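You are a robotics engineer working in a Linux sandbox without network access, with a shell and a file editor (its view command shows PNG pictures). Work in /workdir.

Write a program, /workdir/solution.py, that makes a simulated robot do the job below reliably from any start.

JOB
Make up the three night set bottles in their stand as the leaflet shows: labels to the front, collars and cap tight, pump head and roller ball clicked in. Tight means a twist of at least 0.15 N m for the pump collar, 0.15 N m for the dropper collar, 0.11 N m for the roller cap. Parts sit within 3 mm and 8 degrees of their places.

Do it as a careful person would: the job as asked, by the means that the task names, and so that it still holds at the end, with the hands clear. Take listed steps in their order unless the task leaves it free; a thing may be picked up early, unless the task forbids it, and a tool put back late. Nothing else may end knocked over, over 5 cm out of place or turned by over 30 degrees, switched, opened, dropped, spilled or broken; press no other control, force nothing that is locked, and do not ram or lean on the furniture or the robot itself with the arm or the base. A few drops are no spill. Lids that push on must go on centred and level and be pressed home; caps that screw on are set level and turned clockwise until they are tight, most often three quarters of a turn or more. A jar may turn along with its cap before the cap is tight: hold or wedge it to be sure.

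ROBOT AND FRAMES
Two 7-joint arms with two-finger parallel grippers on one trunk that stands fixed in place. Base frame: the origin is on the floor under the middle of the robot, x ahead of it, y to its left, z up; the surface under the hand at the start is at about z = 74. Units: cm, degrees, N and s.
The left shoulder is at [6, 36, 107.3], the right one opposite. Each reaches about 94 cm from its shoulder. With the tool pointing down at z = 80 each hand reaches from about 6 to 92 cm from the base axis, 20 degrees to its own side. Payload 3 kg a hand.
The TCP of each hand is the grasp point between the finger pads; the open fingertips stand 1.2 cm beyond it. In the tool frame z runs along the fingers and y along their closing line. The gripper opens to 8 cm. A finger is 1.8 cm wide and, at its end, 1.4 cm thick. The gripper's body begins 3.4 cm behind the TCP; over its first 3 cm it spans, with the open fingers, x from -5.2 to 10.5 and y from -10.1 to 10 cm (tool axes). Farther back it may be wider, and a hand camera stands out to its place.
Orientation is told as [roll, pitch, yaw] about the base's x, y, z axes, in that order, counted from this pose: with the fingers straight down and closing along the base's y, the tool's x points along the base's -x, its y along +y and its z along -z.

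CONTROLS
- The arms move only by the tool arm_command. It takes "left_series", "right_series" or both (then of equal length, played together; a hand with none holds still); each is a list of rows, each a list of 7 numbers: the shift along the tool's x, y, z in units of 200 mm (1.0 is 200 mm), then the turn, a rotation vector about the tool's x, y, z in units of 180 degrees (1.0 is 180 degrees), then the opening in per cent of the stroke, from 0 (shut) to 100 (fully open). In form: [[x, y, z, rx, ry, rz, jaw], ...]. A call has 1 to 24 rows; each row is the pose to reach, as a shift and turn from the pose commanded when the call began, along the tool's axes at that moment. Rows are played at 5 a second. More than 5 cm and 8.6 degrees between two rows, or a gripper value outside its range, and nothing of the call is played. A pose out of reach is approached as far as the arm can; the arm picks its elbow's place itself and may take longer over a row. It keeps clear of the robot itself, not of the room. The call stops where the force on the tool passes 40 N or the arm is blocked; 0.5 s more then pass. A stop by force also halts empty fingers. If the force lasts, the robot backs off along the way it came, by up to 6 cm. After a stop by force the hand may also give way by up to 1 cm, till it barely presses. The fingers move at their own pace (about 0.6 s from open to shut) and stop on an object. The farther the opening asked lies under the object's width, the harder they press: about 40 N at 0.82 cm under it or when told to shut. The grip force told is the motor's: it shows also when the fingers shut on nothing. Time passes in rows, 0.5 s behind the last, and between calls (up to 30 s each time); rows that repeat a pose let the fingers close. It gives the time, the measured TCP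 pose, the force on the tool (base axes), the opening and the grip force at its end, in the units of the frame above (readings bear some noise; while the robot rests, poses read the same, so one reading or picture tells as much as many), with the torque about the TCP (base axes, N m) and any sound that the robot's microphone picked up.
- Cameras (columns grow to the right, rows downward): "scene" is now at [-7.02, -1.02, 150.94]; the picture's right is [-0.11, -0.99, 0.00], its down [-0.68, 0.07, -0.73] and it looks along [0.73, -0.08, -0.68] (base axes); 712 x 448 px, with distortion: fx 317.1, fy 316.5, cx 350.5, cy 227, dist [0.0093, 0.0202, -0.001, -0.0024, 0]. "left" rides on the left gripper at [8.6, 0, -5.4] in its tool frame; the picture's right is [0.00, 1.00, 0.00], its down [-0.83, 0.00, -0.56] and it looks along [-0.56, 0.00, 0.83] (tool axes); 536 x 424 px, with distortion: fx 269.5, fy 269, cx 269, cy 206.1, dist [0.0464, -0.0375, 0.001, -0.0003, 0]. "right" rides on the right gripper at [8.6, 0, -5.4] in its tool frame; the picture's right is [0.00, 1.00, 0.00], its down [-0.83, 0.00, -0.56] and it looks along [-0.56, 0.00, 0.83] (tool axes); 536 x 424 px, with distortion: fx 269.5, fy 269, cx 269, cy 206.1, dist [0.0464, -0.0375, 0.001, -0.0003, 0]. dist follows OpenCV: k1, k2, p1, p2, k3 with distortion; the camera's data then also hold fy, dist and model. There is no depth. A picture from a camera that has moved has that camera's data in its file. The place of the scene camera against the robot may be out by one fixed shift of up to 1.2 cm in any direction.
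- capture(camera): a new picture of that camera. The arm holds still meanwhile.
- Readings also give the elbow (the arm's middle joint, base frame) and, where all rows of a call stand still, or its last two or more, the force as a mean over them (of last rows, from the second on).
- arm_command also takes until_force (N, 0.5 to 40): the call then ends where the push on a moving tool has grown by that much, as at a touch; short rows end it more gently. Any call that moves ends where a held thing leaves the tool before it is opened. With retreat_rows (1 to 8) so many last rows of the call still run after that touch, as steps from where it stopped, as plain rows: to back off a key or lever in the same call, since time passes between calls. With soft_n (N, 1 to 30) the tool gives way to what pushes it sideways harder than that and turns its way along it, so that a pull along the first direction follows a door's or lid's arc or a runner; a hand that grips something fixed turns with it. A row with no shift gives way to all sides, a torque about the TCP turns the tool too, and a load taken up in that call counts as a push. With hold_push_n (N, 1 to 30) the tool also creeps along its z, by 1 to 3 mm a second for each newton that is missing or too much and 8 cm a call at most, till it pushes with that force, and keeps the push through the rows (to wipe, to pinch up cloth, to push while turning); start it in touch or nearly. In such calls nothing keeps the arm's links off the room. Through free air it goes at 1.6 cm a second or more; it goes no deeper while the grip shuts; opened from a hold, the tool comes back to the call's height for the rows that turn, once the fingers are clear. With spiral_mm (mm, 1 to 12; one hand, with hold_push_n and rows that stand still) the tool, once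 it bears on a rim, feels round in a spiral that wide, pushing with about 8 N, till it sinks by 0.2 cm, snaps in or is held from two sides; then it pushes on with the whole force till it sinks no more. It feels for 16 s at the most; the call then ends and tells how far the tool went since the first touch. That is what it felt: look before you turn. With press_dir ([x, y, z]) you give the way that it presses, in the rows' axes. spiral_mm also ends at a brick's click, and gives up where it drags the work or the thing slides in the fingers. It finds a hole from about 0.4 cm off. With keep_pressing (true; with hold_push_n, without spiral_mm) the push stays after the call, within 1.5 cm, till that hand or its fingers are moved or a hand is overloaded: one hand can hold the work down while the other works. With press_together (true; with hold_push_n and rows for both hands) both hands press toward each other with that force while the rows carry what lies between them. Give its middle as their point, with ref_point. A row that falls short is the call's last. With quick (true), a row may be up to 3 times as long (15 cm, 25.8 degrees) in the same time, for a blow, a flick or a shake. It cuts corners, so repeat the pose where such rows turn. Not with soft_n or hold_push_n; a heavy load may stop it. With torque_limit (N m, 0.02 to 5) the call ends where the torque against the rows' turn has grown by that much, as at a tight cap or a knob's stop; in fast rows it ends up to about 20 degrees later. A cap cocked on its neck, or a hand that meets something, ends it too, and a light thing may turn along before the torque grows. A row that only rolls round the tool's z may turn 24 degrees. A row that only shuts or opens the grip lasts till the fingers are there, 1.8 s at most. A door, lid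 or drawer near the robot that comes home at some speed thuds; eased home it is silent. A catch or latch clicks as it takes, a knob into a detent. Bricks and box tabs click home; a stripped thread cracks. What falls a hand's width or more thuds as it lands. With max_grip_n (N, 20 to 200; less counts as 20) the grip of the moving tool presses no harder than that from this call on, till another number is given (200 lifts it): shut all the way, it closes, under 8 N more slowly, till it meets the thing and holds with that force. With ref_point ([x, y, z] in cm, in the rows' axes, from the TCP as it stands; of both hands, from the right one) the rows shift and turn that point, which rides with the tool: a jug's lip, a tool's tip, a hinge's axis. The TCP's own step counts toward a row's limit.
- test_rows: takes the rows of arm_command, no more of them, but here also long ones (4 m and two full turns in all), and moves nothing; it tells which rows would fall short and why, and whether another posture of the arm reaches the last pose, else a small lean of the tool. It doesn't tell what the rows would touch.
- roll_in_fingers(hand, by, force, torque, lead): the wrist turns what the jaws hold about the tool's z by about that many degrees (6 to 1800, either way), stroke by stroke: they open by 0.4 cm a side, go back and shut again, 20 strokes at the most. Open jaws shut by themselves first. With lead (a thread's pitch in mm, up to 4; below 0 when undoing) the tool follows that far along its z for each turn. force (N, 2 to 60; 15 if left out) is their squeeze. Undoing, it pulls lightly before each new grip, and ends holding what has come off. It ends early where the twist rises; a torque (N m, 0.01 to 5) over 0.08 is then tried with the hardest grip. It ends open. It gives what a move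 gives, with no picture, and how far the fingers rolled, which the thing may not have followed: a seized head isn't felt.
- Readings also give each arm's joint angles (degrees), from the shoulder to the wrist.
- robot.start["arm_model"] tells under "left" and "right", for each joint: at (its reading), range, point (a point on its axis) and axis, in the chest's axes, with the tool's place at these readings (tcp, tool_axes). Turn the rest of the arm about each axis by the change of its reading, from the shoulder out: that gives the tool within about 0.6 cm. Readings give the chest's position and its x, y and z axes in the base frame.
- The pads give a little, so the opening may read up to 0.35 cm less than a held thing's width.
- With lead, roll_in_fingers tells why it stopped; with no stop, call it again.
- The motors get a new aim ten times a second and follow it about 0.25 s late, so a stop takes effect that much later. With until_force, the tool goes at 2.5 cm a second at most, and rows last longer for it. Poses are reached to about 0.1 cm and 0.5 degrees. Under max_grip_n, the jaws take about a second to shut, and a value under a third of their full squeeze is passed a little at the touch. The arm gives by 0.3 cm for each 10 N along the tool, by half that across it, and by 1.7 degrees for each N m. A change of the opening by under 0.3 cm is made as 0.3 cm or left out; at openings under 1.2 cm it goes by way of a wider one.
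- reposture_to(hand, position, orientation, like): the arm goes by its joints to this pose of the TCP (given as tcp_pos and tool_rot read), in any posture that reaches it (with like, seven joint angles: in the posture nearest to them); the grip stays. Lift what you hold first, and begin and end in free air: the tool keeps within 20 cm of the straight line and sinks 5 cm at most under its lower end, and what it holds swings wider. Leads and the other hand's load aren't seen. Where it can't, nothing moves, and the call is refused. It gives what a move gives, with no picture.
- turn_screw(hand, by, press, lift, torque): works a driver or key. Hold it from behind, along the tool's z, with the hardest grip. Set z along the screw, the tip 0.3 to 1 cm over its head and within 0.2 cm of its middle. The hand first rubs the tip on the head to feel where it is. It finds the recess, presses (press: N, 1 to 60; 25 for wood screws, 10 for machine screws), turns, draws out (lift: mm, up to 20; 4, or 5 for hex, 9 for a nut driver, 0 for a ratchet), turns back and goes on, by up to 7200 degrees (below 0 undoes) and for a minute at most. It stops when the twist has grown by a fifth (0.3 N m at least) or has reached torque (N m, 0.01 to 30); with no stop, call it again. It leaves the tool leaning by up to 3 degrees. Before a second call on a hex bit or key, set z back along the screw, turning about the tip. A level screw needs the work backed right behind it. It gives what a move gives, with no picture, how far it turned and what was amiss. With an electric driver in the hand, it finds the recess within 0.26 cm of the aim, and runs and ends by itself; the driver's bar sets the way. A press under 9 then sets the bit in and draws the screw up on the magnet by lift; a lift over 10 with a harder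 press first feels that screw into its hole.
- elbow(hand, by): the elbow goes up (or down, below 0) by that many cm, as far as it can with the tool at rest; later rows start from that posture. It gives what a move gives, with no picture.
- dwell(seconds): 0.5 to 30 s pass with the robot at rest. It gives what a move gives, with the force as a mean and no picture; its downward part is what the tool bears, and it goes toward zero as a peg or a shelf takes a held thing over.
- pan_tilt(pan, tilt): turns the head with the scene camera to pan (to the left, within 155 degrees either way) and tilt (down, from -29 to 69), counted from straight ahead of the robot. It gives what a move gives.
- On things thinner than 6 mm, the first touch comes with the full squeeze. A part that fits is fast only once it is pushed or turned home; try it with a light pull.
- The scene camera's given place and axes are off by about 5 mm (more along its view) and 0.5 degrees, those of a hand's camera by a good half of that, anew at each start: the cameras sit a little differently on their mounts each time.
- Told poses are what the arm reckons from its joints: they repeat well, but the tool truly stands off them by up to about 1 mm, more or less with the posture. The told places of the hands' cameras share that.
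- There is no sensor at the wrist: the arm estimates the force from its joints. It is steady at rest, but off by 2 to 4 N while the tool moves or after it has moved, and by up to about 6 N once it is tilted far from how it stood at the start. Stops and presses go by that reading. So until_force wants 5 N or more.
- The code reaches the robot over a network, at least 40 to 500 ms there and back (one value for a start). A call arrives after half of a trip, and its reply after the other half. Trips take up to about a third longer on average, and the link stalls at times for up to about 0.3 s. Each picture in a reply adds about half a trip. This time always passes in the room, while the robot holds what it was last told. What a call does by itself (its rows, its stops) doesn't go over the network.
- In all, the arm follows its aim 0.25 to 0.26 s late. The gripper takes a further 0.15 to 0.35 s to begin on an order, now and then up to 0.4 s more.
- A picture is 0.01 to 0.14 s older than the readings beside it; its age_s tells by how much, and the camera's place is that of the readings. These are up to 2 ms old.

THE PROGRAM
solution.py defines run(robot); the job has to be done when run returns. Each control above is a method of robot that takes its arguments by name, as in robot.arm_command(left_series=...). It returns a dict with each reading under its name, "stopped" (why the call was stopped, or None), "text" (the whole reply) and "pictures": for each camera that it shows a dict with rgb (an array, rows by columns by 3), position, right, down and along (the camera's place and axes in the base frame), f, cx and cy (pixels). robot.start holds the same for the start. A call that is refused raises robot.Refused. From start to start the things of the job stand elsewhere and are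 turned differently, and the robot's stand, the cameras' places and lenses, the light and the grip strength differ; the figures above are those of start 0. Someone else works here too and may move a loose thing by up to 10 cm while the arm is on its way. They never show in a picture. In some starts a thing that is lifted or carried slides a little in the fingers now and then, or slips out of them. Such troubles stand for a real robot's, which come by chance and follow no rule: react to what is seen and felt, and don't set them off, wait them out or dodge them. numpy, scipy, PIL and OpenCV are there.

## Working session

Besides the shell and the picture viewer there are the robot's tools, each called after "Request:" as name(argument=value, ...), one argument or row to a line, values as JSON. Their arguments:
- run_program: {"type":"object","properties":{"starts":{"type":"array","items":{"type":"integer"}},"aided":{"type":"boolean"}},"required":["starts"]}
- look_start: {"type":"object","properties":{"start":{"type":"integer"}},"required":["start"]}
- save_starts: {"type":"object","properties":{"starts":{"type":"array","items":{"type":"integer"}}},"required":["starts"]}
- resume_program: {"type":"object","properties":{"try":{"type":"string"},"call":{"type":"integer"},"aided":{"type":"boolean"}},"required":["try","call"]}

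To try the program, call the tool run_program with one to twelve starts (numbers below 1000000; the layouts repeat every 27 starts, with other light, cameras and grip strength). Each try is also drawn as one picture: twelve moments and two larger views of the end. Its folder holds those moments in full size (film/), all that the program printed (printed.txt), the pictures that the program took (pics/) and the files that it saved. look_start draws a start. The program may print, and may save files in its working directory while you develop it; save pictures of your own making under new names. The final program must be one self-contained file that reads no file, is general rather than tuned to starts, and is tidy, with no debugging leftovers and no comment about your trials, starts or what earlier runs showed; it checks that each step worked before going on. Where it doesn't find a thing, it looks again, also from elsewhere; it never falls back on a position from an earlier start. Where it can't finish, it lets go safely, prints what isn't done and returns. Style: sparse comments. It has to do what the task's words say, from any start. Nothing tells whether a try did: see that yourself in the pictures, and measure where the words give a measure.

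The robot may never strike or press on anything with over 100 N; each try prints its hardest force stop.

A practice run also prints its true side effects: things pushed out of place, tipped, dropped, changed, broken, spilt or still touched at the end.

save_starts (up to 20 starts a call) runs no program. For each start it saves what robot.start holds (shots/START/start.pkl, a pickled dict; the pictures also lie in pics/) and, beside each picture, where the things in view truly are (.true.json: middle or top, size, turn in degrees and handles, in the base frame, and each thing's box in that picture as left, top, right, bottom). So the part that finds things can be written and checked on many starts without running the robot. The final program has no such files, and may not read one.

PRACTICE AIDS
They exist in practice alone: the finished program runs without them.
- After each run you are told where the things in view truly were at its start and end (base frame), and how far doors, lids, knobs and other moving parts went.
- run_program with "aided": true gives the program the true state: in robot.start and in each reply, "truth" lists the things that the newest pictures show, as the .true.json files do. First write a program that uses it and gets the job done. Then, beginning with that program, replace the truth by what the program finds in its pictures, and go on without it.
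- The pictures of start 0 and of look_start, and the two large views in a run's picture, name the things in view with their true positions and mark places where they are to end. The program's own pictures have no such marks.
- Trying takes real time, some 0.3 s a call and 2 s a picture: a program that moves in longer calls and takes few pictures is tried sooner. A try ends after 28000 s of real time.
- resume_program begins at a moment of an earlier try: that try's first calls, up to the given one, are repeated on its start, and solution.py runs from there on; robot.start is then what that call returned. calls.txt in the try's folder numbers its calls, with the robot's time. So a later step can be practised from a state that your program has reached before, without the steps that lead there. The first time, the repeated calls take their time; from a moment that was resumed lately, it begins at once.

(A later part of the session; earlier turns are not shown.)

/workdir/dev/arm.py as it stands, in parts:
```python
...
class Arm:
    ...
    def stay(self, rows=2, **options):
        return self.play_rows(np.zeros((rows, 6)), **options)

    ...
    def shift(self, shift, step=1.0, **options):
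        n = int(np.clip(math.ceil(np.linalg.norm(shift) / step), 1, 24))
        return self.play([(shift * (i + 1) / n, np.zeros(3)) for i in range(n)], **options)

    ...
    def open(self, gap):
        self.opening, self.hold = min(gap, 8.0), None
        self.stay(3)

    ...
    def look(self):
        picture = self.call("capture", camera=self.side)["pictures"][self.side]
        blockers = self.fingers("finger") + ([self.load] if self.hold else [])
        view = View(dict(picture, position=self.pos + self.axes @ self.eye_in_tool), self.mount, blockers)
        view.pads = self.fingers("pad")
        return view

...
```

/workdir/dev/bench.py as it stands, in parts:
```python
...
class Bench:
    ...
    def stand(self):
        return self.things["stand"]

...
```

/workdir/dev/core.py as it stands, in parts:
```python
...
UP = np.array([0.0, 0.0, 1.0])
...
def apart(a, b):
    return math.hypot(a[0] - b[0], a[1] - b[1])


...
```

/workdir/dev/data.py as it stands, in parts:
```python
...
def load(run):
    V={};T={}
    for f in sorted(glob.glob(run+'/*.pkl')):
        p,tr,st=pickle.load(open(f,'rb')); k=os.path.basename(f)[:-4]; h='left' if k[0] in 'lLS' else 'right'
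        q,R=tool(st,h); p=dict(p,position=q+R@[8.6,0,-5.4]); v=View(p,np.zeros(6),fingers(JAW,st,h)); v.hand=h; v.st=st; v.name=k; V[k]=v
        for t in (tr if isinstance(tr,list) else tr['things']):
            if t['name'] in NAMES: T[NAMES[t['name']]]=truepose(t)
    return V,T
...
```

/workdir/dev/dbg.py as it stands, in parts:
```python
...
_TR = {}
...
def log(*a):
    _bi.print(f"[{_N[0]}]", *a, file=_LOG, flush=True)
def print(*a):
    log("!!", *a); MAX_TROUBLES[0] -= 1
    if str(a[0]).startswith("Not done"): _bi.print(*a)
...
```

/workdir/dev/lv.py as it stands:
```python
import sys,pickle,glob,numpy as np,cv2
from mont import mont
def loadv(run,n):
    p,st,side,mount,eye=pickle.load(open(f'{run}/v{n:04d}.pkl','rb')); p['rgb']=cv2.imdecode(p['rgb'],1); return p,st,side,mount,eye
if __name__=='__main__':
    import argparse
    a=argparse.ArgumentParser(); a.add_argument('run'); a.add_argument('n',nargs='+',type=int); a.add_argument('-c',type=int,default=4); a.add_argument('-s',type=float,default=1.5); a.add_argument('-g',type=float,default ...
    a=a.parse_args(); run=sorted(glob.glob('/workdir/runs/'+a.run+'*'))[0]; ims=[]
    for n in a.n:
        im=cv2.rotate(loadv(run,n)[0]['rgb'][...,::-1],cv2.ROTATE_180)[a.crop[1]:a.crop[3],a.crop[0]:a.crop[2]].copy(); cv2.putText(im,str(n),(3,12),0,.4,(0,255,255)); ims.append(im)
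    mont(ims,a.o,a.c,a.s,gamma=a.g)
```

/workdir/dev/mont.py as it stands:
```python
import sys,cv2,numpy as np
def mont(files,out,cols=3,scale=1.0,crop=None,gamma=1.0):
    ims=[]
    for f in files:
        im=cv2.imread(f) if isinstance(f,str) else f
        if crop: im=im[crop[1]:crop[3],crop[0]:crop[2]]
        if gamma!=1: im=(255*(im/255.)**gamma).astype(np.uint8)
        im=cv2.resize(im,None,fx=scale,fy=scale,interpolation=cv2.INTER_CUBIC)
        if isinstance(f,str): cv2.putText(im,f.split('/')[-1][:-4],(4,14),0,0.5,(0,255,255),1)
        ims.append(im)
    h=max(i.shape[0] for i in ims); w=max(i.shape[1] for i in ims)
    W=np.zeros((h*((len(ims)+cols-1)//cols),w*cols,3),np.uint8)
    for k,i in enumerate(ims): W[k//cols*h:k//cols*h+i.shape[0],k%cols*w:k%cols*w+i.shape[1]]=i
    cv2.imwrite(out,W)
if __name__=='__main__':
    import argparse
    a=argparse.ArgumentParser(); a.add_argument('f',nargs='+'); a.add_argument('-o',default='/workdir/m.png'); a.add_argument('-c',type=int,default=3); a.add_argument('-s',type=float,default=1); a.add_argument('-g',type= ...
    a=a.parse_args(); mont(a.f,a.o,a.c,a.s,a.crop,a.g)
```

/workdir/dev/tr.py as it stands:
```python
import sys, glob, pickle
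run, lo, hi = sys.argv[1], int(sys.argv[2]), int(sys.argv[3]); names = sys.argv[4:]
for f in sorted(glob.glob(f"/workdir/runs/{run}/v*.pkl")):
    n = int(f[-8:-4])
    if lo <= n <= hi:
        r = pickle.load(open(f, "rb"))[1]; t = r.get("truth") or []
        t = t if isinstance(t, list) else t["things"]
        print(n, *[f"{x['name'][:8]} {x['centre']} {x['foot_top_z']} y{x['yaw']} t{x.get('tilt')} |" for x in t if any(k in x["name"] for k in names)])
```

```bash
cd /workdir; awk '/== fit_part roller ball/{f=1} f' runs/089_start69/log.txt | head -95 | cut -c1-150 | sed "s/stopped in row.*/STOP/; s/ arm_/ /; s/r\[.*\] F/F/" | grep -v 'track_stand\|still_there\|capture' | tail -62
```

```text
[1404]   1840s r 2  p[ 72.   -32.1   76.96] F[0.4, 1.6, 1.4] Tz-0.05 g2.91/0.1
[1405]   1842s r 4 {'max_grip_n': 40} p[ 72.   -32.11  76.97] F[0.3, 1.2, 1.6] Tz-0.08 g1.33/36.7
[1406]   1843s r 2  p[ 71.97 -32.12  78.7 ] F[-0.3, -1.5, -0.1] Tz-0.32 g1.33/36.7
[1406] -- pick roller ball right yaw -0 pitch 0 gap 1.33
[1407]   1844s r 1  p[ 71.97 -32.15  80.65] F[-1.2, 0.5, 0.0] Tz-0.05 g1.33/36.7
[1408]   1848s r 14  p[71.64 -2.39 87.42] F[0.0, 0.0, 0.1] Tz-0.11 g1.33/37.1
[1409] -- check_load roller ball None [71.62 -2.38 85.86] e[ 0.02 -0.08 -0.04] tilt 0.0/0 fit[0.52]
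[1410]   1849s r 4  p[71.72 -2.38 84.83] F[-0.9, 0.2, 1.7] Tz-0.09 g1.33/37.0
[1411]   1850s r 2  p[71.8  -2.39 84.62] F[-1.4, 0.4, 0.2] Tz-0.1 g1.33/36.9
[1412]   1851s r 2  p[71.8  -2.39 84.62] F[-1.8, 0.4, 0.7] Tz0.0 g1.33/36.9
[1413]   1852s r 2  p[71.72 -2.42 84.64] F[-0.2, 0.1, -0.2] Tz-0.08 g1.33/37.1
[1414]   1856s r 16 {'until_force': 6} p[71.77 -2.42 83.66] F[0.2, 1.2, 0.7] Tz0.05 g1.33/37.3 STOP
[1414] -- lower roller ball left 0.11 [ 0.02 -0.02  0.11]
[1414] == click_in roller ball
[1415]   1860s r 24 {'until_force': 22} p[71.76 -2.41 83.47] F[-0.6, 3.0, 0.5] Tz-0.15 g1.34/37.0 heard: snap STOP
[1416]   1861s r 3  p[71.74 -2.44 83.56] F[-0.4, 3.6, 0.3] Tz-0.22 g2.34/0.0
[1417]   1862s r 3  p[71.73 -2.47 86.54] F[-1.7, 2.3, -0.3] Tz-0.05 g2.34/0.0
[1418]   1866s r 15  p[72.45 -1.37 90.11] F[-0.6, 0.3, -0.4] Tz-0.13 g2.34/0.1
[1420]   1869s r 12  p[73.06 -2.71 90.15] F[-1.0, -0.7, 0.9] Tz-0.07 g2.34/0.0
[1421] -- inspect roller ball eye gel [71.72 -2.35 74.78] e[ 0.02  0.05 -0.02] eyaw 0.6 tilt 0.0/0 fit[0.67]
[1421] -- sits roller ball True miss [-0.02 -0.01  0.  ] yaw 0.0 [71.7  -2.36 81.98] e[ 0.    0.04 -0.02] tilt 0.0/0 true [71.7, -2.4, 82.3] y-112.0 t
[1421] == fit_part roller cap
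[1422]   1873s r 12  p[72.55 -1.38 90.1 ] F[-0.3, 0.5, 0.9] Tz-0.02 g2.34/0.1
[1424]   1876s r 12  p[73.02 -2.56 90.15] F[-0.2, 2.8, 0.4] Tz0.02 g2.34/0.0
[1425] -- inspect roller cap eye gel [71.67 -2.38 74.78] e[-0.03  0.02 -0.02] eyaw -0.1 tilt 0.0/0 fit[0.7]
[1426]   1879s r 10  p[ 76.31 -23.48  85.31] F[-1.3, 2.0, 0.5] Tz-0.02 g2.34/0.1
[1428]   1882s r 11  p[ 76.56 -24.86  85.27] F[-0.3, 0.2, -0.7] Tz-0.38 g2.34/0.0
[1429] -- measure roller cap [ 75.14 -24.4   74.42] e[0.04 0.   0.02] tilt 0.0/0 fit[0.67] like[0.45]
[1430]   1884s r 3  p[ 75.19 -24.41  80.13] F[-1.2, 0.8, 2.0] Tz-0.02 g3.84/0.1
[1432]   1886s r 5 {'until_force': 10} p[ 75.07 -24.46  76.74] F[-1.6, 0.2, 1.4] Tz0.0 g3.84/0.0
[1433]   1887s r 2  p[ 75.19 -24.36  76.45] F[-1.7, 0.1, 0.4] Tz-0.14 g3.84/0.0
[1434]   1888s r 2  p[ 75.06 -24.36  76.37] F[-0.9, 1.1, -0.4] Tz-0.19 g3.84/0.0
[1435]   1889s r 2  p[ 75.21 -24.42  76.48] F[-1.0, 0.6, -1.0] Tz-0.03 g3.84/0.2
[1436]   1890s r 2  p[ 75.15 -24.31  76.42] F[-1.1, 2.1, -0.4] Tz-0.08 g3.84/0.0
[1437]   1891s r 2  p[ 75.14 -24.46  76.41] F[-1.6, 1.7, -0.6] Tz-0.08 g3.84/0.0
[1438]   1893s r 4 {'max_grip_n': 20} p[ 75.14 -24.45  76.41] F[-1.6, 1.7, -0.6] Tz-0.06 g2.3/18.3
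[1439]   1894s r 1  p[ 75.12 -24.45  77.44] F[-1.8, 1.4, -0.1] Tz-0.12 g2.38/0.6
[1439] -- pick roller cap right yaw -15 pitch 0 gap 2.38
[1440]   1896s r 4  p[ 75.15 -24.44  86.4 ] F[0.0, 0.2, -0.1] Tz-0.25 g2.32/19.1
[1441]   1898s r 11  p[71.67 -2.4  87.05] F[-0.5, -2.3, -0.2] Tz-0.03 g2.32/18.7
[1442] -- check_load roller cap None [71.65 -2.4  84.87] e[-0.05 -0.    0.17] tilt 0.3/0 fit[0.71]
[1443]   1900s r 4  p[71.66 -2.4  84.65] F[-0.6, -0.4, 2.8] Tz0.01 g2.32/18.6
[1444]   1901s r 2  p[71.67 -2.39 84.39] F[-0.3, -0.5, 2.0] Tz0.07 g2.32/18.7
[1445]   1904s r 20 {'until_force': 6} p[71.71 -2.35 83.83] F[-1.0, 0.0, 2.1] Tz0.08 g2.32/18.7 STOP
[1445] -- lower roller cap left 0.87 [0.04 0.02 0.87]
[1446]   1905s r 3  p[71.71 -2.35 83.81] F[-1.0, 0.0, 1.3] Tz0.05 g3.33/0.0
[1447]   1906s r 3  p[71.64 -2.35 86.81] F[-0.6, 0.6, -0.4] Tz-0.15 g3.33/0.1
[1448]   1907s r 1  p[71.65 -2.35 87.8 ] F[-1.2, 0.2, -0.1] Tz-0.04 g3.33/0.1
[1449]   1908s r 2  p[72.57 -1.36 90.14] F[-1.1, 0.6, -0.5] Tz-0.24 g3.33/0.1
[1451]   1912s r 12  p[73.02 -2.76 90.14] F[-0.2, -0.2, 0.0] Tz0.27 g3.33/0.1
[1452] -- inspect roller cap eye gel [71.63 -2.38 74.78] e[-10.27  -5.68   3.08] eyaw 117.4 tilt 0.0/90 fit[0.31]
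[1452] -- sits roller cap False miss [ 0.22  0.23 -0.31] yaw -0.0 [71.85 -2.15 80.47] e[-14.25  -3.15   6.77] tilt 0.2/90 true [86.1, 1.0, 75.3] y62.0
[1452] == level_cap roller cap
[1453]   1916s r 18  p[71.66 -2.44 88.49] F[-2.0, -1.0, -0.4] Tz-0.01 g4.22/0.0
[1454]   1918s r 6 {'until_force': 10} p[71.63 -2.34 84.04] F[2.6, 0.1, 0.1] Tz-0.06 g4.22/0.0
[1455]   1921s r 4 {'max_grip_n': 20} p[71.63 -2.36 84.03] F[2.6, 0.1, 0.2] Tz-0.04 g0.0/0.0
[1456]   1924s r 10 {'until_force': 6} p[71.64 -2.35 83.06] F[1.1, 1.3, 0.7] Tz-0.14 g0.0/0.1
[1457]   1925s r 3  p[71.65 -2.35 83.06] F[1.2, 1.3, 0.7] Tz-0.13 g0.99/0.0
[1458]   1927s r 3  p[71.59 -2.32 86.08] F[0.9, 1.2, 0.0] Tz-0.14 g0.99/0.1
[1459]   1930s r 16  p[71.62 -2.44 88.54] F[-1.9, -0.2, -0.4] Tz-0.15 g4.19/0.1
[1460]   1933s r 6 {'until_force': 10} p[71.64 -2.37 84.04] F[-0.8, -0.5, 0.3] Tz0.06 g4.19/0.1
[1461]   1936s r 4 {'max_grip_n': 20} p[71.63 -2.36 84.04] F[-0.9, -0.5, 0.2] Tz0.06 g0.0/0.1
```

```bash
cd /workdir/dev; python3 lv.py 089_start68 751 760 841 843 -c 4 -s 2 --crop 180 60 360 240; python3 -c "import mujoco" 2>&1 | tail -1; python3 - <<'E'
import json,glob
f=glob.glob('/workdir/shots/0/pics/*scene*.true.json')[0]
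t=json.load(open(f)); t=t if isinstance(t,list) else t['things']
for x in t: print(x['name'],x.get('size'))
E
cd /workdir; python3 dev/tr.py 089_start69 1431 1442 'roller cap'; grep -n 'PARTS = ' -A16 dev/shapes.py | cut -c1-170
```

```text
bottle stand [20.0, 7.6, 2.8]
lotion bottle [3.8, 3.8, 10.0]
serum bottle [3.2, 3.2, 8.0]
eye gel bottle [2.6, 2.6, 7.2]
pump stem [2.3, 2.3, 10.4]
dropper pipette [1.7, 1.7, 9.2]
pump collar [3.2, 3.2, 1.8]
pump head [1.8, 3.3, 1.8]
dropper collar [2.6, 2.6, 1.8]
roller ball [1.5, 1.5, 2.2]
roller cap [2.4, 2.4, 3.2]
left serum tray [27.0, 16.0, 8.4]
right serum tray [27.0, 16.0, 6.6]
1431 roller c [75.1, -24.4, 76.0] [74.4, 77.6] y-88.0 t0 |
1442 roller c [71.7, -2.4, 86.3] [84.7, 87.9] y-27.0 t0 |
16:PARTS = {"stand": Part(None, 0.0, 0.3, 0.0, 2.4, 2.9, 40),
17-         "lotion bottle": Part("stand", POCKET_FLOOR, 2.0, 0.5, 7.2, 3.8, 30),
18-         "serum bottle": Part("stand", POCKET_FLOOR, 2.0, 0.5, 5.9, 3.2, 30),
19-         "eye gel bottle": Part("stand", POCKET_FLOOR, 2.0, 0.5, 5.0, 2.6, 30),
20-         "pump stem": Part("lotion bottle", 10.0, 7.8, 1.2, 1.5, 1.2, 30),
21-         "pump collar": Part("pump stem", -1.25, 1.2, 0.3, 1.4, 3.2, 20),
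22-         "pump head": Part("pump stem", 1.5, 1.1, 0.45, 1.4, 1.8, 40),
23-         "pipette": Part("serum bottle", 8.0, 6.0, 0.3, 1.6, 1.2, 30),
24-         "dropper collar": Part("serum bottle", 6.75, 2.95, 0.75, 1.6, 2.6, 20),
25-         "roller ball": Part("eye gel bottle", 7.2, 0.8, 0.25, 1.5, 1.5, 40),
26-         "roller cap": Part("eye gel bottle", 6.0, 1.2, 0.7, 2.0, 2.4, 20)}
27-STAND_WALLS = (-3.05, 3.15)
28-# The hand in its tool frame: a finger, counted from its pad's face, and the body with its bracket and camera.
29-FINGER_BOXES = np.array([((-0.9, -0.03, -0.65), (0.9, 1.4, 0.9)), ((-0.9, 0.9, -1.6), (0.9, 2.1, -0.65)),
30-                         ((-1.0, 1.3, -2.4), (1.0, 2.8, -1.5)), ((-1.1, 1.4, -5), (1.1, 3.3, -2.3))])
31-PALM_BOXES = np.array([((-1.7, 0, -5), (1.7, 10.1, -3.4)), ((-2.4, 0, -15), (2.4, 10.1, -5)),
32-                       ((-5.2, 0, -15), (0, 1.6, -4.3)), ((0, 0, -15), (10.5, 2.5, -4.5))])
```

View /workdir/m.png

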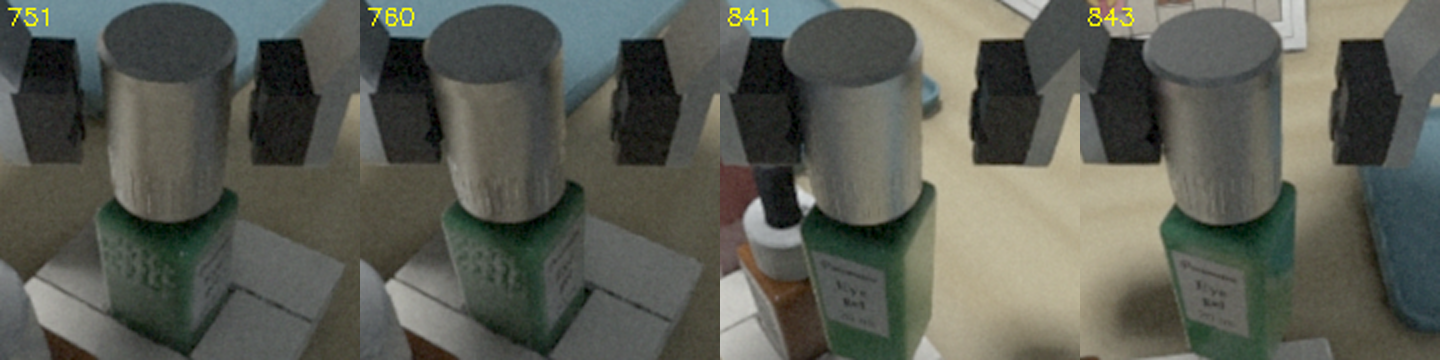

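```bash
cd /tmp; python3 -c "import mujoco; print(mujoco.__version__)"
```

```text
3.10.0
```

```bash
mkdir -p /workdir/toy; cd /workdir/toy; cat > toy.py <<'E'
"""My own toy model: two five-box pads squeezing a ring of boxes that stands on a neck."""
import mujoco, numpy as np, math
def ring(R,ri,h,N,k,mesh):
    g=[];a=[]
    for i in range(N):
        th=2*math.pi*i/N
        if mesh:
            v=[(r*math.cos(th+s*math.pi/N),r*math.sin(th+s*math.pi/N),z) for r in (ri/math.cos(math.pi/N),R) for s in (-1,1) for z in (0,h)]
            a.append(f'<mesh name="m{i}" vertex="{" ".join(str(c) for p in v for c in p)}"/>'); g.append(f'<geom type="mesh" mesh="m{i}"/>')
        else:
            m=(R+ri)/2; g.append(f'<geom type="box" size="{(R-ri)/2} {k*R*math.tan(math.pi/N)} {h/2}" pos="{m*math.cos(th)} {m*math.sin(th)} {h/2}" euler="0 0 {math.degrees(th)}"/>')
    return ''.join(a),''.join(g)
PAD='''<geom type="box" size=".0085 .004 .0085" pos="0 .0055 -.0029"/><geom type="box" size=".003 .002 .003" pos=".0055 .002 -.0084"/><geom type="box" size=".003 .002 .003" pos="-.0055 .002 -.0084"/>
<geom type="box" size=".003 .002 .0035" pos=".0055 .002 .0021"/><geom type="box" size=".003 .002 .0035" pos="-.0055 .002 .0021"/>'''
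def model(R=.012,ri=.0082,h=.032,N=16,k=1.0,mesh=False,mass=.008,solref=.004,solimp='.95 .99 .001',noslip=0):
    a,g=ring(R,ri,h,N,k,mesh)
    return mujoco.MjModel.from_xml_string(f'''<mujoco><option timestep=".002" integrator="implicitfast" cone="elliptic" impratio="10" noslip_iterations="{noslip}"/>
<default><geom solref="{solref} 1" solimp="{solimp}" friction=".8" condim="3"/></default><asset>{a}</asset>
<worldbody><geom type="plane" size="1 1 1"/>
<body name="cap"><freejoint/><inertial pos="0 0 {h/2}" mass="{mass}" diaginertia="{mass*1.2e-4} {mass*1.2e-4} {mass*1e-4}"/>{g}</body>
<body name="hand" pos="0 0 0" gravcomp="1"><inertial pos="0 0 0" mass="2" diaginertia=".02 .02 .02"/>
<joint name="x" type="slide" axis="1 0 0"/><joint name="y" type="slide" axis="0 1 0"/><joint name="z" type="slide" axis="0 0 1"/><joint name="rz" axis="0 0 1"/><joint name="ry" axis="0 1 0"/>
<body><joint name="a" type="slide" axis="0 1 0" armature=".1" damping="60"/><inertial pos="0 0 0" mass=".015" diaginertia="2e-6 2e-6 2e-6"/>{PAD}</body>
<body euler="0 0 180"><joint name="b" type="slide" axis="0 1 0" armature=".1" damping="60"/><inertial pos="0 0 0" mass=".015" diaginertia="2e-6 2e-6 2e-6"/>{PAD}</body></body></worldbody>
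<equality><joint joint1="a" joint2="b" solimp=".95 .99 .001" solref=".005 1"/></equality>
<actuator><position joint="x" kp="6000" kv="200"/><position joint="y" kp="6000" kv="200"/><position joint="z" kp="1600" kv="110"/><position joint="rz" kp="35" kv="1.6"/><position joint="ry" kp="35" kv="1.6"/>
<position name="fa" joint="a" kp="9000" forcerange="-20 20"/><position name="fb" joint="b" kp="9000" forcerange="-20 20"/></actuator></mujoco>''')
def go(m,d,ctrl,t):
    c0=d.ctrl.copy(); n=int(t/.002/5)
    for i in range(n): d.ctrl[:]=c0+(np.array(ctrl)-c0)*min(1,(i+1)/n*1.3); mujoco.mj_step(m,d,5)
def trial(m,R,z,yaw,ex,ey,force,pitch=0):
    d=mujoco.MjData(m); d.qpos[3:7]=[math.cos(yaw/2),0,0,math.sin(yaw/2)]
    c=[ex,ey,z,0,math.radians(pitch),R+.002,R+.002]; d.qpos[7:]=c; d.ctrl[:]=c; m.actuator_forcerange[5:,0]=-force; m.actuator_forcerange[5:,1]=40
    go(m,d,c[:5]+[R-.006]*2,.4); gap=d.qpos[12]+d.qpos[13]; p=d.qpos[:3].copy()
    go(m,d,c[:5]+[R+.005]*2,.3)
    hooked=d.ncon and any(m.geom_bodyid[k.geom1]>1 or m.geom_bodyid[k.geom2]>1 for k in d.contact[:d.ncon]) and abs(d.qpos[1]-p[1])>.003
    return gap*100,bool(hooked),d
if __name__=='__main__':
    import itertools,time
    rng=np.random.default_rng(0)
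    for (R,ri,h,z) in ((.012,.0082,.032,.02),(.016,.0124,.018,.014)):
      for N,k,mesh in ((16,1,True),(12,1,True),(20,1,True),(16,1.0,False),(16,1.1,False),(16,.85,False),(12,1.0,False),(12,.85,False),(20,1.05,False),(24,1.05,False)):
        t=time.time(); m=model(R,ri,h,N,k,mesh); r=[trial(m,R,z,rng.uniform(0,1),rng.normal(0,4e-4),rng.normal(0,4e-4),30)[:2] for _ in range(120)]
        g=np.array([x[0] for x in r]); print(R,N,k,mesh,'gap',np.percentile(g,[5,50,95]).round(2),'hooks',sum(x[1] for x in r),[round(x[0],2) for x in r if x[1]][:4],f'{time.time()-t:.0f}s',flush=True)
E
timeout 500 python3 toy.py
```

```text
0.012 16 1 True gap [2.23 2.25 2.27] hooks 0 [] 2s
0.012 12 1 True gap [2.2  2.21 2.26] hooks 0 [] 2s
0.012 20 1 True gap [2.25 2.26 2.27] hooks 0 [] 2s
0.012 16 1.0 False gap [2.28 2.31 2.33] hooks 0 [] 2s
0.012 16 1.1 False gap [2.28 2.31 2.35] hooks 0 [] 2s
0.012 16 0.85 False gap [2.28 2.3  2.32] hooks 0 [] 2s
0.012 12 1.0 False gap [2.28 2.3  2.37] hooks 0 [] 2s
0.012 12 0.85 False gap [2.28 2.3  2.33] hooks 0 [] 2s
0.012 20 1.05 False gap [2.29 2.31 2.32] hooks 0 [] 3s
0.012 24 1.05 False gap [2.28 2.31 2.32] hooks 0 [] 3s
0.016 16 1 True gap [3.03 3.04 3.08] hooks 0 [] 2s
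0.016 12 1 True gap [3.   3.02 3.05] hooks 0 [] 2s
0.016 20 1 True gap [3.05 3.07 3.09] hooks 0 [] 3s
0.016 16 1.0 False gap [3.09 3.11 3.17] hooks 0 [] 2s
0.016 16 1.1 False gap [3.09 3.12 3.18] hooks 0 [] 2s
0.016 16 0.85 False gap [3.09 3.12 3.14] hooks 0 [] 2s
0.016 12 1.0 False gap [3.11 3.15 3.2 ] hooks 0 [] 2s
0.016 12 0.85 False gap [3.11 3.13 3.16] hooks 0 [] 2s
0.016 20 1.05 False gap [3.09 3.13 3.16] hooks 0 [] 3s
0.016 24 1.05 False gap [3.11 3.12 3.13] hooks 0 [] 3s
```

```bash
cd /workdir/toy; cat > s1.py <<'E'
from toy import *
import time,sys,itertools
rng=np.random.default_rng(int(sys.argv[1])); t0=time.time()
while time.time()-t0<150:
    N=int(rng.choice([8,10,12,12,14,16,16,18,20,24])); k=float(rng.choice([.85,1.0,1.02,1.05,1.1,1.15,1.2])); t=float(rng.choice([.001,.0015,.002,.0038])); sr=float(rng.choice([.004,.004,.006,.01])); si=str(rng.choice(['.95 .99 .001','.99 .999 .001','.9 .95 .001']))
    out=[]
    for (R,h,z) in ((.012,.032,.02),(.016,.018,.014)):
        m=model(R,R-t,h,N,k,False,.01,sr,si); r=[trial(m,R,z,rng.uniform(0,1),rng.normal(0,6e-4),rng.normal(0,4e-4),25)[:2] for _ in range(60)]
        g=np.array([x[0] for x in r]); out.append((np.percentile(g,[5,50,95]).round(2).tolist(),sum(x[1] for x in r),[round(float(x[0]),2) for x in r if x[1]][:2]))
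    if out[0][0][1]>2.27 and (out[0][1] or out[1][1]): print(N,k,t,sr,si,out,flush=True)
E
(python3 s1.py 1 > o1.txt & python3 s1.py 2 > o2.txt; wait); cat o1.txt o2.txt | sort -n | cut -c1-170 | head -40
```

```text
16 1.1 0.002 0.004 .9 .95 .001 [([2.27, 2.29, 2.32], 2, [2.31, 2.31]), ([3.07, 3.1, 3.16], 0, [])]
18 1.2 0.002 0.004 .99 .999 .001 [([2.34, 2.37, 2.39], 2, [2.37, 2.37]), ([3.15, 3.18, 3.22], 0, [])]
20 1.05 0.0015 0.006 .95 .99 .001 [([2.27, 2.29, 2.3], 0, []), ([3.08, 3.1, 3.14], 2, [3.13, 3.12])]
24 1.2 0.001 0.004 .9 .95 .001 [([2.26, 2.3, 2.31], 0, []), ([3.1, 3.11, 3.14], 10, [3.11, 3.11])]
```

```bash
cd /workdir/toy; cat > s2.py <<'E'
from toy import *
import time,sys
rng=np.random.default_rng(5)
V=[(.012,.032,.02,16,1.1,.002,'.9 .95 .001'),(.012,.032,.02,16,1.08,.0038,'.95 .99 .001'),(.016,.018,.014,24,1.2,.001,'.9 .95 .001'),(.016,.018,.014,20,1.05,.0036,'.9 .95 .001'),(.016,.018,.014,16,1.1,.0036,'.9 .95 .001'),(.013,.018,.014,16,1.1,.0036,'.9 .95 .001')]
for R,h,z,N,k,t,si in V[int(sys.argv[1])::2]:
    m=model(R,R-t,h,N,k,False,.01,.004,si); out=[]
    for pitch,ex in ((0,0),(3,0),(6,0),(10,0),(0,.002),(0,.003),(0,.0045),(0,.0055)):
        r=[trial(m,R,z,rng.uniform(0,1),ex+rng.normal(0,4e-4),rng.normal(0,4e-4),25,pitch)[:2] for _ in range(400)]
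        out.append(f'p{pitch}/x{ex*100:.2f}:{sum(x[1] for x in r)}')
    print(R,N,k,t,*out,flush=True)
E
(python3 s2.py 0 > o1.txt & python3 s2.py 1 > o2.txt; wait); cat o1.txt o2.txt
```

```text
0.012 16 1.1 0.002 p0/x0.00:9 p3/x0.00:0 p6/x0.00:0 p10/x0.00:0 p0/x0.20:0 p0/x0.30:0 p0/x0.45:0 p0/x0.55:0
0.016 24 1.2 0.001 p0/x0.00:50 p3/x0.00:0 p6/x0.00:0 p10/x0.00:0 p0/x0.20:2 p0/x0.30:0 p0/x0.45:0 p0/x0.55:0
0.016 16 1.1 0.0036 p0/x0.00:0 p3/x0.00:0 p6/x0.00:0 p10/x0.00:0 p0/x0.20:0 p0/x0.30:0 p0/x0.45:0 p0/x0.55:0
0.012 16 1.08 0.0038 p0/x0.00:2 p3/x0.00:0 p6/x0.00:0 p10/x0.00:0 p0/x0.20:0 p0/x0.30:0 p0/x0.45:0 p0/x0.55:0
0.016 20 1.05 0.0036 p0/x0.00:0 p3/x0.00:0 p6/x0.00:0 p10/x0.00:0 p0/x0.20:0 p0/x0.30:0 p0/x0.45:0 p0/x0.55:0
0.013 16 1.1 0.0036 p0/x0.00:0 p3/x0.00:0 p6/x0.00:0 p10/x0.00:0 p0/x0.20:0 p0/x0.30:0 p0/x0.45:0 p0/x0.55:0
```

```bash
cd /workdir; cat > dev/h2.py <<'E'
import re,glob,sys,collections,numpy as np
rx=re.compile(r"\[(\d+)\]\s+(\d+)s (\w) arm_(\d+) (\{.*?\})? ?p\[(.*?)\] r\[(.*?)\] F\[(.*?)\] Tz(\S+) g([\d.]+)/([\d.]+)")
D=collections.defaultdict(list)
for f in sorted(glob.glob('runs/089_start*/log.txt')):
    calls=[]; loc=collections.defaultdict(list)
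    for l in open(f):
        m=rx.match(l)
        if m: calls.append(dict(n=int(m[1]),opt=m[5] or '',g=float(m[10]),yaw=float(m[7].split(',')[2])))
        m=re.match(r"\[(\d+)\] -- stroke (\w+ \w+) (\(.*?\)) (\d+) (\w+) Tz (\S+).*before: .* y(\S+) t(\d+)",l)
        if m and int(m[8])<3: loc[m[2]].append(((float(m[7])-calls[-2]['yaw'])%360,calls[-2]['g'],f[14:16]))
    for k,v in loc.items():
        if len(v)>4:
            mx=max(x[1] for x in v); D[k]+=[(x[0],x[1]-mx,x[2]) for x in v]
for k,v in D.items():
    a=np.array([x[0] for x in v]); g=np.array([x[1] for x in v]); g0=g-g.mean()
    s={N:abs((g0*np.exp(1j*np.radians(a)*N)).mean())/g0.std() for N in range(6,41,2)}; u={N:abs(np.exp(1j*np.radians(a)*N).mean()) for N in range(6,41,2)}
    N=max(s,key=s.get); print(k,len(v),'gap',sorted(((round(y,2),x) for x,y in s.items()),reverse=True)[:3],'yaw',sorted(((round(y,2),x) for x,y in u.items()),reverse=True)[:3])
    o=np.argsort((a+90)%(360/N)); print('  ',' '.join(f'{(a[i]+90)%(360/N):.0f}:{g[i]*100:.0f}' for i in o))
E
python3 dev/h2.py; grep '^\[144[01]\]' runs/089_start69/log.txt | cut -c1-100; python3 dev/tr.py 089_start69 1442 1442 'roller cap'
```

```text
pump collar 96 gap [(np.float64(0.53), 12), (np.float64(0.29), 24), (np.float64(0.28), 36)] yaw [(np.float64(0.19), 24), (np.float64(0.16), 36), (np.float64(0.15), 12)]
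   1:0 1:-5 1:-2 1:-3 1:-5 2:-3 2:0 2:-6 3:-8 3:-6 3:0 3:-8 3:-5 4:-7 4:-8 5:-8 5:0 6:-2 6:-2 6:-3 6:0 7:-3 8:-2 8:-4 10:-4 10:-3 12:-8 12:-2 12:-8 13:-11 13:-10 13:-6 13:-6 14:-16 14:-8 14:-10 14:-10 14:-10 14:-7 14:-6 14:-11 14:-11 14:-6 15:-16 15:-16 15:-13 15:-6 16:-16 17:-11 17:-14 19:-5 20:-7 20:-4 20:-7 21:-7 21:-4 21:-4 21:0 21:-2 22:-4 23:-4 23:-2 23:0 23:-2 23:-2 23:0 24:-2 24:0 24:-2 25:-4 25:-4 25:-2 25:0 25:-2 25:0 26:0 27:-4 27:0 27:0 27:0 28:-4 28:-2 28:0 28:0 28:0 28:-2 28:-3 29:0 29:0 29:0 29:0 29:-2 29:-2 29:-5 29:-2 30:0
dropper collar 81 gap [(np.float64(0.62), 12), (np.float64(0.23), 26), (np.float64(0.23), 6)] yaw [(np.float64(0.23), 36), (np.float64(0.22), 38), (np.float64(0.15), 18)]
   0:0 0:0 1:-3 2:-1 3:0 3:-1 4:-1 4:-3 4:-2 4:-3 5:-2 5:0 6:-2 6:-2 7:-3 7:-4 7:-4 8:-3 8:-8 8:-8 9:-3 9:-6 9:-5 9:-2 9:-4 10:-6 11:-3 11:-6 12:-8 12:-8 13:-7 14:-7 14:-8 15:-6 15:-7 16:-7 16:-7 16:-8 16:-8 16:-5 17:-8 17:-7 17:-8 17:-8 17:-8 17:-8 17:-8 18:-5 18:-5 18:-7 18:-6 18:-5 19:-5 19:-5 19:-6 20:-6 21:-6 21:-4 21:-8 22:-4 22:-3 23:-1 23:-3 23:-3 24:-4 24:-3 25:0 26:0 26:-2 26:0 26:-1 27:0 28:-3 28:-2 28:0 28:-4 28:0 29:0 29:0 29:0 29:0
roller cap 44 gap [(np.float64(0.3), 12), (np.float64(0.21), 24), (np.float64(0.18), 36)] yaw [(np.float64(0.27), 36), (np.float64(0.22), 24), (np.float64(0.19), 8)]
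   2:-2 3:-2 3:0 4:-2 4:-2 4:-2 4:-3 6:-2 7:-2 12:-5 12:-8 12:-5 12:0 13:0 14:-1 15:0 15:-8 15:-2 15:-8 15:-8 15:0 15:-10 15:-8 17:-8 18:-10 18:-8 19:-1 20:-1 20:-4 20:-2 21:-2 21:-2 25:0 25:0 26:0 26:-8 26:0 26:0 26:0 27:-6 27:-6 28:-5 29:-1 29:0
[1440]   1896s r arm_4  p[ 75.15 -24.44  86.4 ] r[0.0, 0.1, -14.9] F[0.0, 0.2, -0.1] Tz-0.25 g2.32/1
[1441]   1898s r arm_11  p[71.67 -2.4  87.05] r[0.3, 0.1, 47.9] F[-0.5, -2.3, -0.2] Tz-0.03 g2.32/18
1442 roller c [71.7, -2.4, 86.3] [84.7, 87.9] y-27.0 t0 |
```

```bash
cd /workdir/toy; cat > s3.py <<'E'
import toy,sys,numpy as np
from toy import *
GROOVE=toy.PAD
def tiles(nx,nz,gap=0): return ''.join(f'<geom type="box" size="{.0085/nx-gap} .003 {.0085/nz}" pos="{.0085*((2*i+1)/nx-1)} .003 {-.0029+.0085*((2*j+1)/nz-1)}"/>' for i in range(nx) for j in range(nz))
rng=np.random.default_rng(5)
V=[(p,k,si) for p in ('groove','2x2','3x2','3x3','1x1') for k,si in ((1.0,'.9 .95 .001'),(1.1,'.9 .95 .001'),(1.2,'.8 .95 .001'),(1.1,'.7 .9 .001'))]
for p,k,si in V[int(sys.argv[1])::2]:
    toy.PAD=GROOVE if p=='groove' else tiles(*map(int,p.split('x')))
    m=model(.012,.0082,.032,12,k,False,.008,.004,si); out=[]
    for pitch,ex in ((0,0),(4,0),(8,0)):
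        ys=rng.uniform(0,np.pi/6,300 if pitch==0 else 200); r=[trial(m,.012,.02,y,ex+rng.normal(0,6e-4),rng.normal(0,4e-4),25,pitch)[:2] for y in ys]
        if not pitch: g=np.array([x[0] for x in r]); prof=[float(np.median(g[abs(np.degrees(ys)-c)<1.5]).round(2)) for c in (1,4,8,11,15)]; hk=[round(float(np.degrees(y))) for y,x in zip(ys,r) if x[1]][:6]
        out.append(f'p{pitch}:{sum(x[1] for x in r)}')
        if not hk: break
    print(p,k,si,prof,*out,hk,flush=True)
E
(python3 s3.py 0 > o1.txt & python3 s3.py 1 > o2.txt; wait); sort o1.txt o2.txt; cd /workdir; grep -h -- '-- pick.*\(bottle\|pipette\|head\|stem\)' runs/089_start7[1-3]/log.txt | awk '{print $4,$5,$NF}' | sort | tr '\n' ';'
```

```text
1x1 1.0 .9 .95 .001 [2.3, 2.3, 2.31, 2.33, 2.34] p0:0 []
1x1 1.1 .7 .9 .001 [2.26, 2.26, 2.25, 2.24, 2.24] p0:0 []
1x1 1.1 .9 .95 .001 [2.32, 2.32, 2.33, 2.34, 2.35] p0:0 []
1x1 1.2 .8 .95 .001 [2.31, 2.32, 2.33, 2.35, 2.36] p0:0 []
2x2 1.0 .9 .95 .001 [2.36, 2.36, 2.38, 2.39, 2.4] p0:0 []
2x2 1.1 .7 .9 .001 [2.31, 2.32, 2.33, 2.35, 2.36] p0:0 []
2x2 1.1 .9 .95 .001 [2.37, 2.37, 2.39, 2.41, 2.42] p0:0 []
2x2 1.2 .8 .95 .001 [2.35, 2.36, 2.38, 2.39, 2.4] p0:0 []
3x2 1.0 .9 .95 .001 [2.36, 2.35, 2.36, 2.38, 2.38] p0:0 []
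3x2 1.1 .7 .9 .001 [2.32, 2.32, 2.33, 2.34, 2.34] p0:0 []
3x2 1.1 .9 .95 .001 [2.37, 2.37, 2.38, 2.39, 2.4] p0:0 []
3x2 1.2 .8 .95 .001 [2.36, 2.36, 2.37, 2.38, 2.39] p0:0 []
3x3 1.0 .9 .95 .001 [2.37, 2.37, 2.39, 2.4, 2.41] p0:0 []
3x3 1.1 .7 .9 .001 [2.33, 2.34, 2.35, 2.36, 2.37] p0:0 []
3x3 1.1 .9 .95 .001 [2.38, 2.39, 2.4, 2.41, 2.42] p0:0 []
3x3 1.2 .8 .95 .001 [2.37, 2.38, 2.39, 2.4, 2.41] p0:0 []
groove 1.0 .9 .95 .001 [2.34, 2.32, 2.27, 2.25, 2.25] p0:0 []
groove 1.1 .7 .9 .001 [2.29, 2.25, 2.21, 2.2, 2.19] p0:0 []
groove 1.1 .9 .95 .001 [2.36, 2.34, 2.27, 2.25, 2.25] p0:0 []
groove 1.2 .8 .95 .001 [2.34, 2.31, 2.24, 2.23, 2.22] p0:0 []
eye gel 2.59;eye gel 2.59;eye gel 2.6;lotion bottle 3.81;lotion bottle 3.81;lotion bottle 3.82;pipette right 1.18;pipette right 1.2;pipette right 1.2;pump head 1.71;pump head 1.72;pump head 1.73;pump stem 1.09;pump stem 1.09;pump stem 1.09;serum bottle 3.17;serum bottle 3.2;serum bottle 3.22;
```

```bash
cd /workdir/toy; cat > s4.py <<'E'
from toy import *
import time,sys
rng=np.random.default_rng(int(sys.argv[1])); t0=time.time()
def trial2(m,R,z,yaw,ex,ey,force,pitch,roll):
    d=mujoco.MjData(m); d.qpos[3:7]=[math.cos(yaw/2),0,0,math.sin(yaw/2)]
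    c=[ex,ey,z,0,math.radians(pitch),R+.002,R+.002]; d.qpos[7:]=c; d.ctrl[:]=c; m.actuator_forcerange[5:,0]=-force; m.actuator_forcerange[5:,1]=40
    go(m,d,c[:5]+[R-.006]*2,.3); gap=d.qpos[12]+d.qpos[13]
    c[2]-=.005; c[0]+=rng.normal(0,5e-4); go(m,d,c[:5]+[R-.006]*2,.15); c[3]-=.2; go(m,d,c[:5]+[R-.006]*2,.2); c[2]+=.005; go(m,d,c[:5]+[R-.006]*2,.1)
    p=d.qpos[:3].copy(); go(m,d,c[:5]+[R+.005]*2,.3)
    hooked=d.ncon and any(m.geom_bodyid[k.geom1]>1 or m.geom_bodyid[k.geom2]>1 for k in d.contact[:d.ncon]) and np.linalg.norm(d.qpos[:2]-p[:2])>.003
    return gap*100,bool(hooked),d
n=0
while time.time()-t0<120 and __name__=='__main__':
    k=float(rng.choice([.7,.85,1.0,1.02,1.05,1.1,1.15,1.2,1.3])); t=float(rng.choice([.0006,.001,.0015,.002,.0038])); sr=float(rng.choice([.004,.004,.006])); si=str(rng.choice(['.95 .99 .001','.99 .999 .001','.9 .95 .001'])); ns=int(rng.choice([0,3])); mass=float(rng.choice([.003,.01]))
    m=model(.012,.012-t,.032,12,k,False,mass,sr,si,ns); ys=rng.uniform(0,np.pi/6,60); r=[trial2(m,.012,.02,y,rng.normal(0,6e-4),rng.normal(0,4e-4),25,rng.normal(0,.5),0)[:2] for y in ys]
    g=np.array([x[0] for x in r]); n+=1
    if any(x[1] for x in r): print(k,t,sr,si,ns,mass,np.percentile(g,[5,95]).round(2),[(round(float(np.degrees(y))),round(float(x[0]),2)) for y,x in zip(ys,r) if x[1]][:5],flush=True)
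print('models',n)
E
(python3 s4.py 1 > o1.txt & python3 s4.py 2 > o2.txt; wait); sort o1.txt o2.txt | cut -c1-150 | head -30
```

```text
0.85 0.0006 0.004 .9 .95 .001 3 0.003 [2.17 2.25] [(27, 2.21), (2, 2.22), (0, 2.22), (4, 2.2), (26, 2.21)]
0.85 0.0038 0.004 .9 .95 .001 0 0.003 [2.17 2.24] [(26, 2.2), (26, 2.24), (2, 2.21), (27, 2.21), (29, 2.22)]
0.85 0.0038 0.004 .95 .99 .001 0 0.003 [2.24 2.31] [(1, 2.28)]
1.02 0.0015 0.006 .9 .95 .001 3 0.003 [2.08 2.21] [(28, 2.19)]
1.1 0.0006 0.006 .9 .95 .001 0 0.003 [1.2  2.22] [(24, 1.2), (3, 2.21), (8, 1.25), (24, 2.15), (7, 1.27)]
models 35
models 40
```

```bash
cd /workdir
cat > dev/x22.py <<'E'

def experiment(job):
    a = min(job.arms, key=lambda a: apart(a.pos, job.stand.pos))
    name = "pump collar" if a.side == "left" and a.gap > 4 else "roller cap"
    a.opening = a.gap
    def T(tag):
        a.look(); t = _TR[name]; off = (np.array(t["centre"]) - a.pos) @ a.axes
        log("X", tag, "off", off, "yaw", t["yaw"], "tilt", t["tilt"], "F", a.force, "gap", a.gap, "stand", _TR["stand"]["centre"]); return abs(off[1]) > 0.3
    T("start")
    for dip in (0.4, 0.8, 1.2):
        a.shift(-dip * UP, 0.2); a.stay(2); log("X  down", dip, a.pos, a.force)
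        a.shift(dip * UP, 0.4)
        if not T(f"dip {dip}"): break
    a.shift(0.7 * UP); T("up")
    a.shift(-0.7 * UP); T("back")
E
python3 dev/mkres.py 089_start66 212 x22.py; cat dev/s.sh; tail -3 runs/089_start66/calls.txt | cut -c1-100; sed -n 212,214p runs/089_start66/calls.txt | cut -c1-150
```

```text
['lotion bottle', 'serum bottle', 'eye gel bottle', 'pump stem', 'pump collar'] None
#!/bin/bash
d=${1:-$(ls -d /workdir/runs/* | tail -1)}
grep -vE "^\[[0-9]+\]   " $d/log.txt | grep -E "^\[[0-9]+\] [a-z]" | cut -c1-${2:-200}
413 762.3 s capture
414 766.6 s arm_command
415 766.7 s capture
212 370.4 s arm_command
213 371.4 s arm_command
214 373.0 s arm_command
```

Request:
resume_program(
  try="089_start66",
  call=212,
  aided=true,
)

```text
start 66: the program ran to its end; ended at 383 s after 17 calls; force stops 0; side effects: lotion engine is still touched; picture: runs/090_start66/film.png
truly, at the start (base frame, cm): bottle stand middle [75.0, 5.0, 75.4], turned -90.0 degrees; lotion bottle middle [76.0, 34.5, 79.4], turned -76.0 degrees; serum bottle middle [78.6, -15.3, 78.4], turned -113.0 degrees; eye gel bottle middle [76.0, 24.0, 78.0], turned -102.0 degrees; pump stem middle [76.5, 41.0, 79.8], turned -90.0 degrees; dropper pipette middle [78.4, -32.3, 79.2], turned -93.0 degrees; pump collar middle [69.0, 37.0, 75.3], turned -90.0 degrees; pump head middle [69.3, 27.8, 75.3], turned -20.0 degrees; dropper collar middle [71.5, -18.5, 75.3], turned -93.0 degrees; roller ball middle [71.4, -32.0, 75.7], turned -93.0 degrees; roller cap middle [75.2, -24.7, 76.0], turned -93.0 degrees; right serum tray middle [75.3, -22.7, 77.3], turned -93.0 degrees; left serum tray middle [73.0, 31.5, 78.2], turned -90.0 degrees
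truly, at the end (base frame, cm): bottle stand middle [72.0, 3.0, 75.4], turned -90.0 degrees; lotion bottle middle [72.0, 9.4, 79.8], turned -90.0 degrees; serum bottle middle [72.0, 3.0, 78.8], turned -91.0 degrees; eye gel bottle middle [72.0, -3.1, 78.4], turned -90.0 degrees; pump stem middle [72.1, 9.4, 83.1], turned -156.0 degrees; dropper pipette middle [78.4, -32.3, 79.2], turned -93.0 degrees; pump collar middle [72.0, 9.4, 85.4], turned 124.0 degrees; pump head middle [69.3, 27.8, 75.3], turned -20.0 degrees; dropper collar middle [71.5, -18.5, 75.3], turned -93.0 degrees; roller ball middle [71.4, -32.0, 75.7], turned -93.0 degrees; roller cap middle [75.2, -24.7, 76.0], turned -93.0 degrees; left serum tray middle [73.0, 31.5, 78.2], turned -90.0 degrees; night set leaflet middle [103.8, 14.9, 87.3], turned -81.0 degrees; right serum tray middle [75.3, -22.7, 77.3], turned -93.0 degrees
```

```bash
cd /workdir; d=$(ls -d runs/* | tail -1); echo $d; grep ' X ' $d/log.txt | cut -c1-170
```

```text
runs/090_start66
[1] X start off [ 0.07 -0.51 -0.17] yaw 180.0 tilt 6 F [-0.3 -0.8 -1.5] gap 4.26 stand [72.0, 3.0, 75.4]
[3] X  down 0.4 [72.12  9.25 85.21] [ 0.2  1.3 10.5]
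[5] X dip 0.4 off [ 0.1  -0.49 -0.27] yaw 179.0 tilt 8 F [ 0.2 -1.4  4.9] gap 4.26 stand [72.0, 3.0, 75.4]
[7] X  down 0.8 [72.18  9.18 85.18] [ 0.1 -0.2 17.9]
[9] X dip 0.8 off [ 0.06 -0.46 -0.26] yaw 179.0 tilt 7 F [ 0.5 -1.9  5.3] gap 4.26 stand [72.0, 3.0, 75.4]
[11] X  down 1.2 [72.21  9.09 85.17] [-0.3  0.6 21.9]
[13] X dip 1.2 off [ 0.07 -0.61 -0.28] yaw 179.0 tilt 8 F [ 0.3 -1.1  5.5] gap 4.26 stand [72.0, 3.0, 75.4]
[15] X up off [-0.07 -0.08 -0.33] yaw 125.0 tilt 9 F [ 0.2 -1.2 -2. ] gap 4.26 stand [72.0, 3.0, 75.4]
[17] X back off [ 0.03  0.09 -0.53] yaw 124.0 tilt 2 F [ 1.1 -1.2  0.9] gap 4.26 stand [72.0, 3.0, 75.4]
```

```bash
cd /workdir; grep -v ' X \|capture' runs/090_start66/log.txt | head -14 | cut -c1-120; python3 dev/tr.py 090_start66 1 20 'pump collar' 'pump stem' | cut -c1-140; cd dev; python3 lv.py 090_start66 1 13 15 17 -c 4 -s 1.8 --crop 170 40 370 240
```

```text
[2]   372s l arm_2  p[72.12  9.26 85.21] r[-0.1, -0.8, -26.8] F[0.1, 1.3, 10.5] Tz-0.17 g4.26/0.0
[3]   373s l arm_2  p[72.12  9.25 85.21] r[-0.2, -0.8, -26.8] F[0.2, 1.3, 10.5] Tz-0.18 g4.26/0.0
[4]   373s l arm_1  p[72.01  9.29 85.23] r[-0.1, -0.6, -26.8] F[0.2, -1.4, 4.9] Tz-0.13 g4.26/0.0
[6]   375s l arm_4  p[72.19  9.19 85.19] r[-0.5, -0.8, -27.0] F[0.1, -0.1, 17.8] Tz-0.11 g4.26/0.3
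[7]   376s l arm_2  p[72.18  9.18 85.18] r[-0.5, -0.8, -26.9] F[0.1, -0.2, 17.9] Tz-0.1 g4.26/0.3
[8]   377s l arm_2  p[72.06  9.28 85.24] r[-0.2, -0.4, -26.9] F[0.5, -1.9, 5.3] Tz-0.02 g4.26/0.1
[10]   379s l arm_6  p[72.21  9.09 85.17] r[-0.6, -1.0, -27.0] F[-0.4, 0.8, 21.9] Tz-0.07 g4.26/0.2
[11]   380s l arm_2  p[72.21  9.09 85.17] r[-0.7, -1.0, -27.0] F[-0.3, 0.6, 21.9] Tz-0.07 g4.26/0.2
[12]   381s l arm_3  p[72.04  9.31 85.22] r[-0.2, -0.4, -26.9] F[0.3, -1.1, 5.5] Tz-0.01 g4.26/0.3
[14]   382s l arm_1  p[71.97  9.3  85.57] r[0.0, -0.2, -26.8] F[0.2, -1.2, -2.0] Tz-0.01 g4.26/0.0
[16]   383s l arm_1  p[71.99  9.3  84.87] r[0.1, -0.2, -26.8] F[1.1, -1.2, 0.9] Tz-0.05 g4.26/0.0
[17] END 
  stand [72.0, 3.0, 75.4] y-90.0 t0 
  lotion bottle [72.0, 9.4, 79.8] y-90.0 t0 
1 pump ste [71.9, 9.0, 83.2] [77.9, 88.5] y-103.0 t5 | pump col [71.7, 8.9, 85.5] [84.4, 86.6] y180.0 t6 |
5 pump ste [71.9, 9.0, 83.2] [77.9, 88.5] y-104.0 t5 | pump col [71.7, 8.9, 85.5] [84.3, 86.7] y179.0 t8 |
9 pump ste [71.9, 9.0, 83.2] [77.9, 88.5] y-104.0 t5 | pump col [71.8, 8.9, 85.5] [84.3, 86.6] y179.0 t7 |
13 pump ste [71.9, 9.0, 83.2] [77.9, 88.5] y-104.0 t5 | pump col [71.7, 8.8, 85.5] [84.3, 86.7] y179.0 t8 |
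15 pump ste [72.1, 9.2, 83.3] [78.1, 88.5] y-150.0 t1 | pump col [72.0, 9.2, 85.9] [84.7, 87.1] y125.0 t9 |
17 pump ste [72.1, 9.4, 83.1] [77.9, 88.4] y-156.0 t2 | pump col [72.0, 9.4, 85.4] [84.4, 86.3] y124.0 t2 |
```

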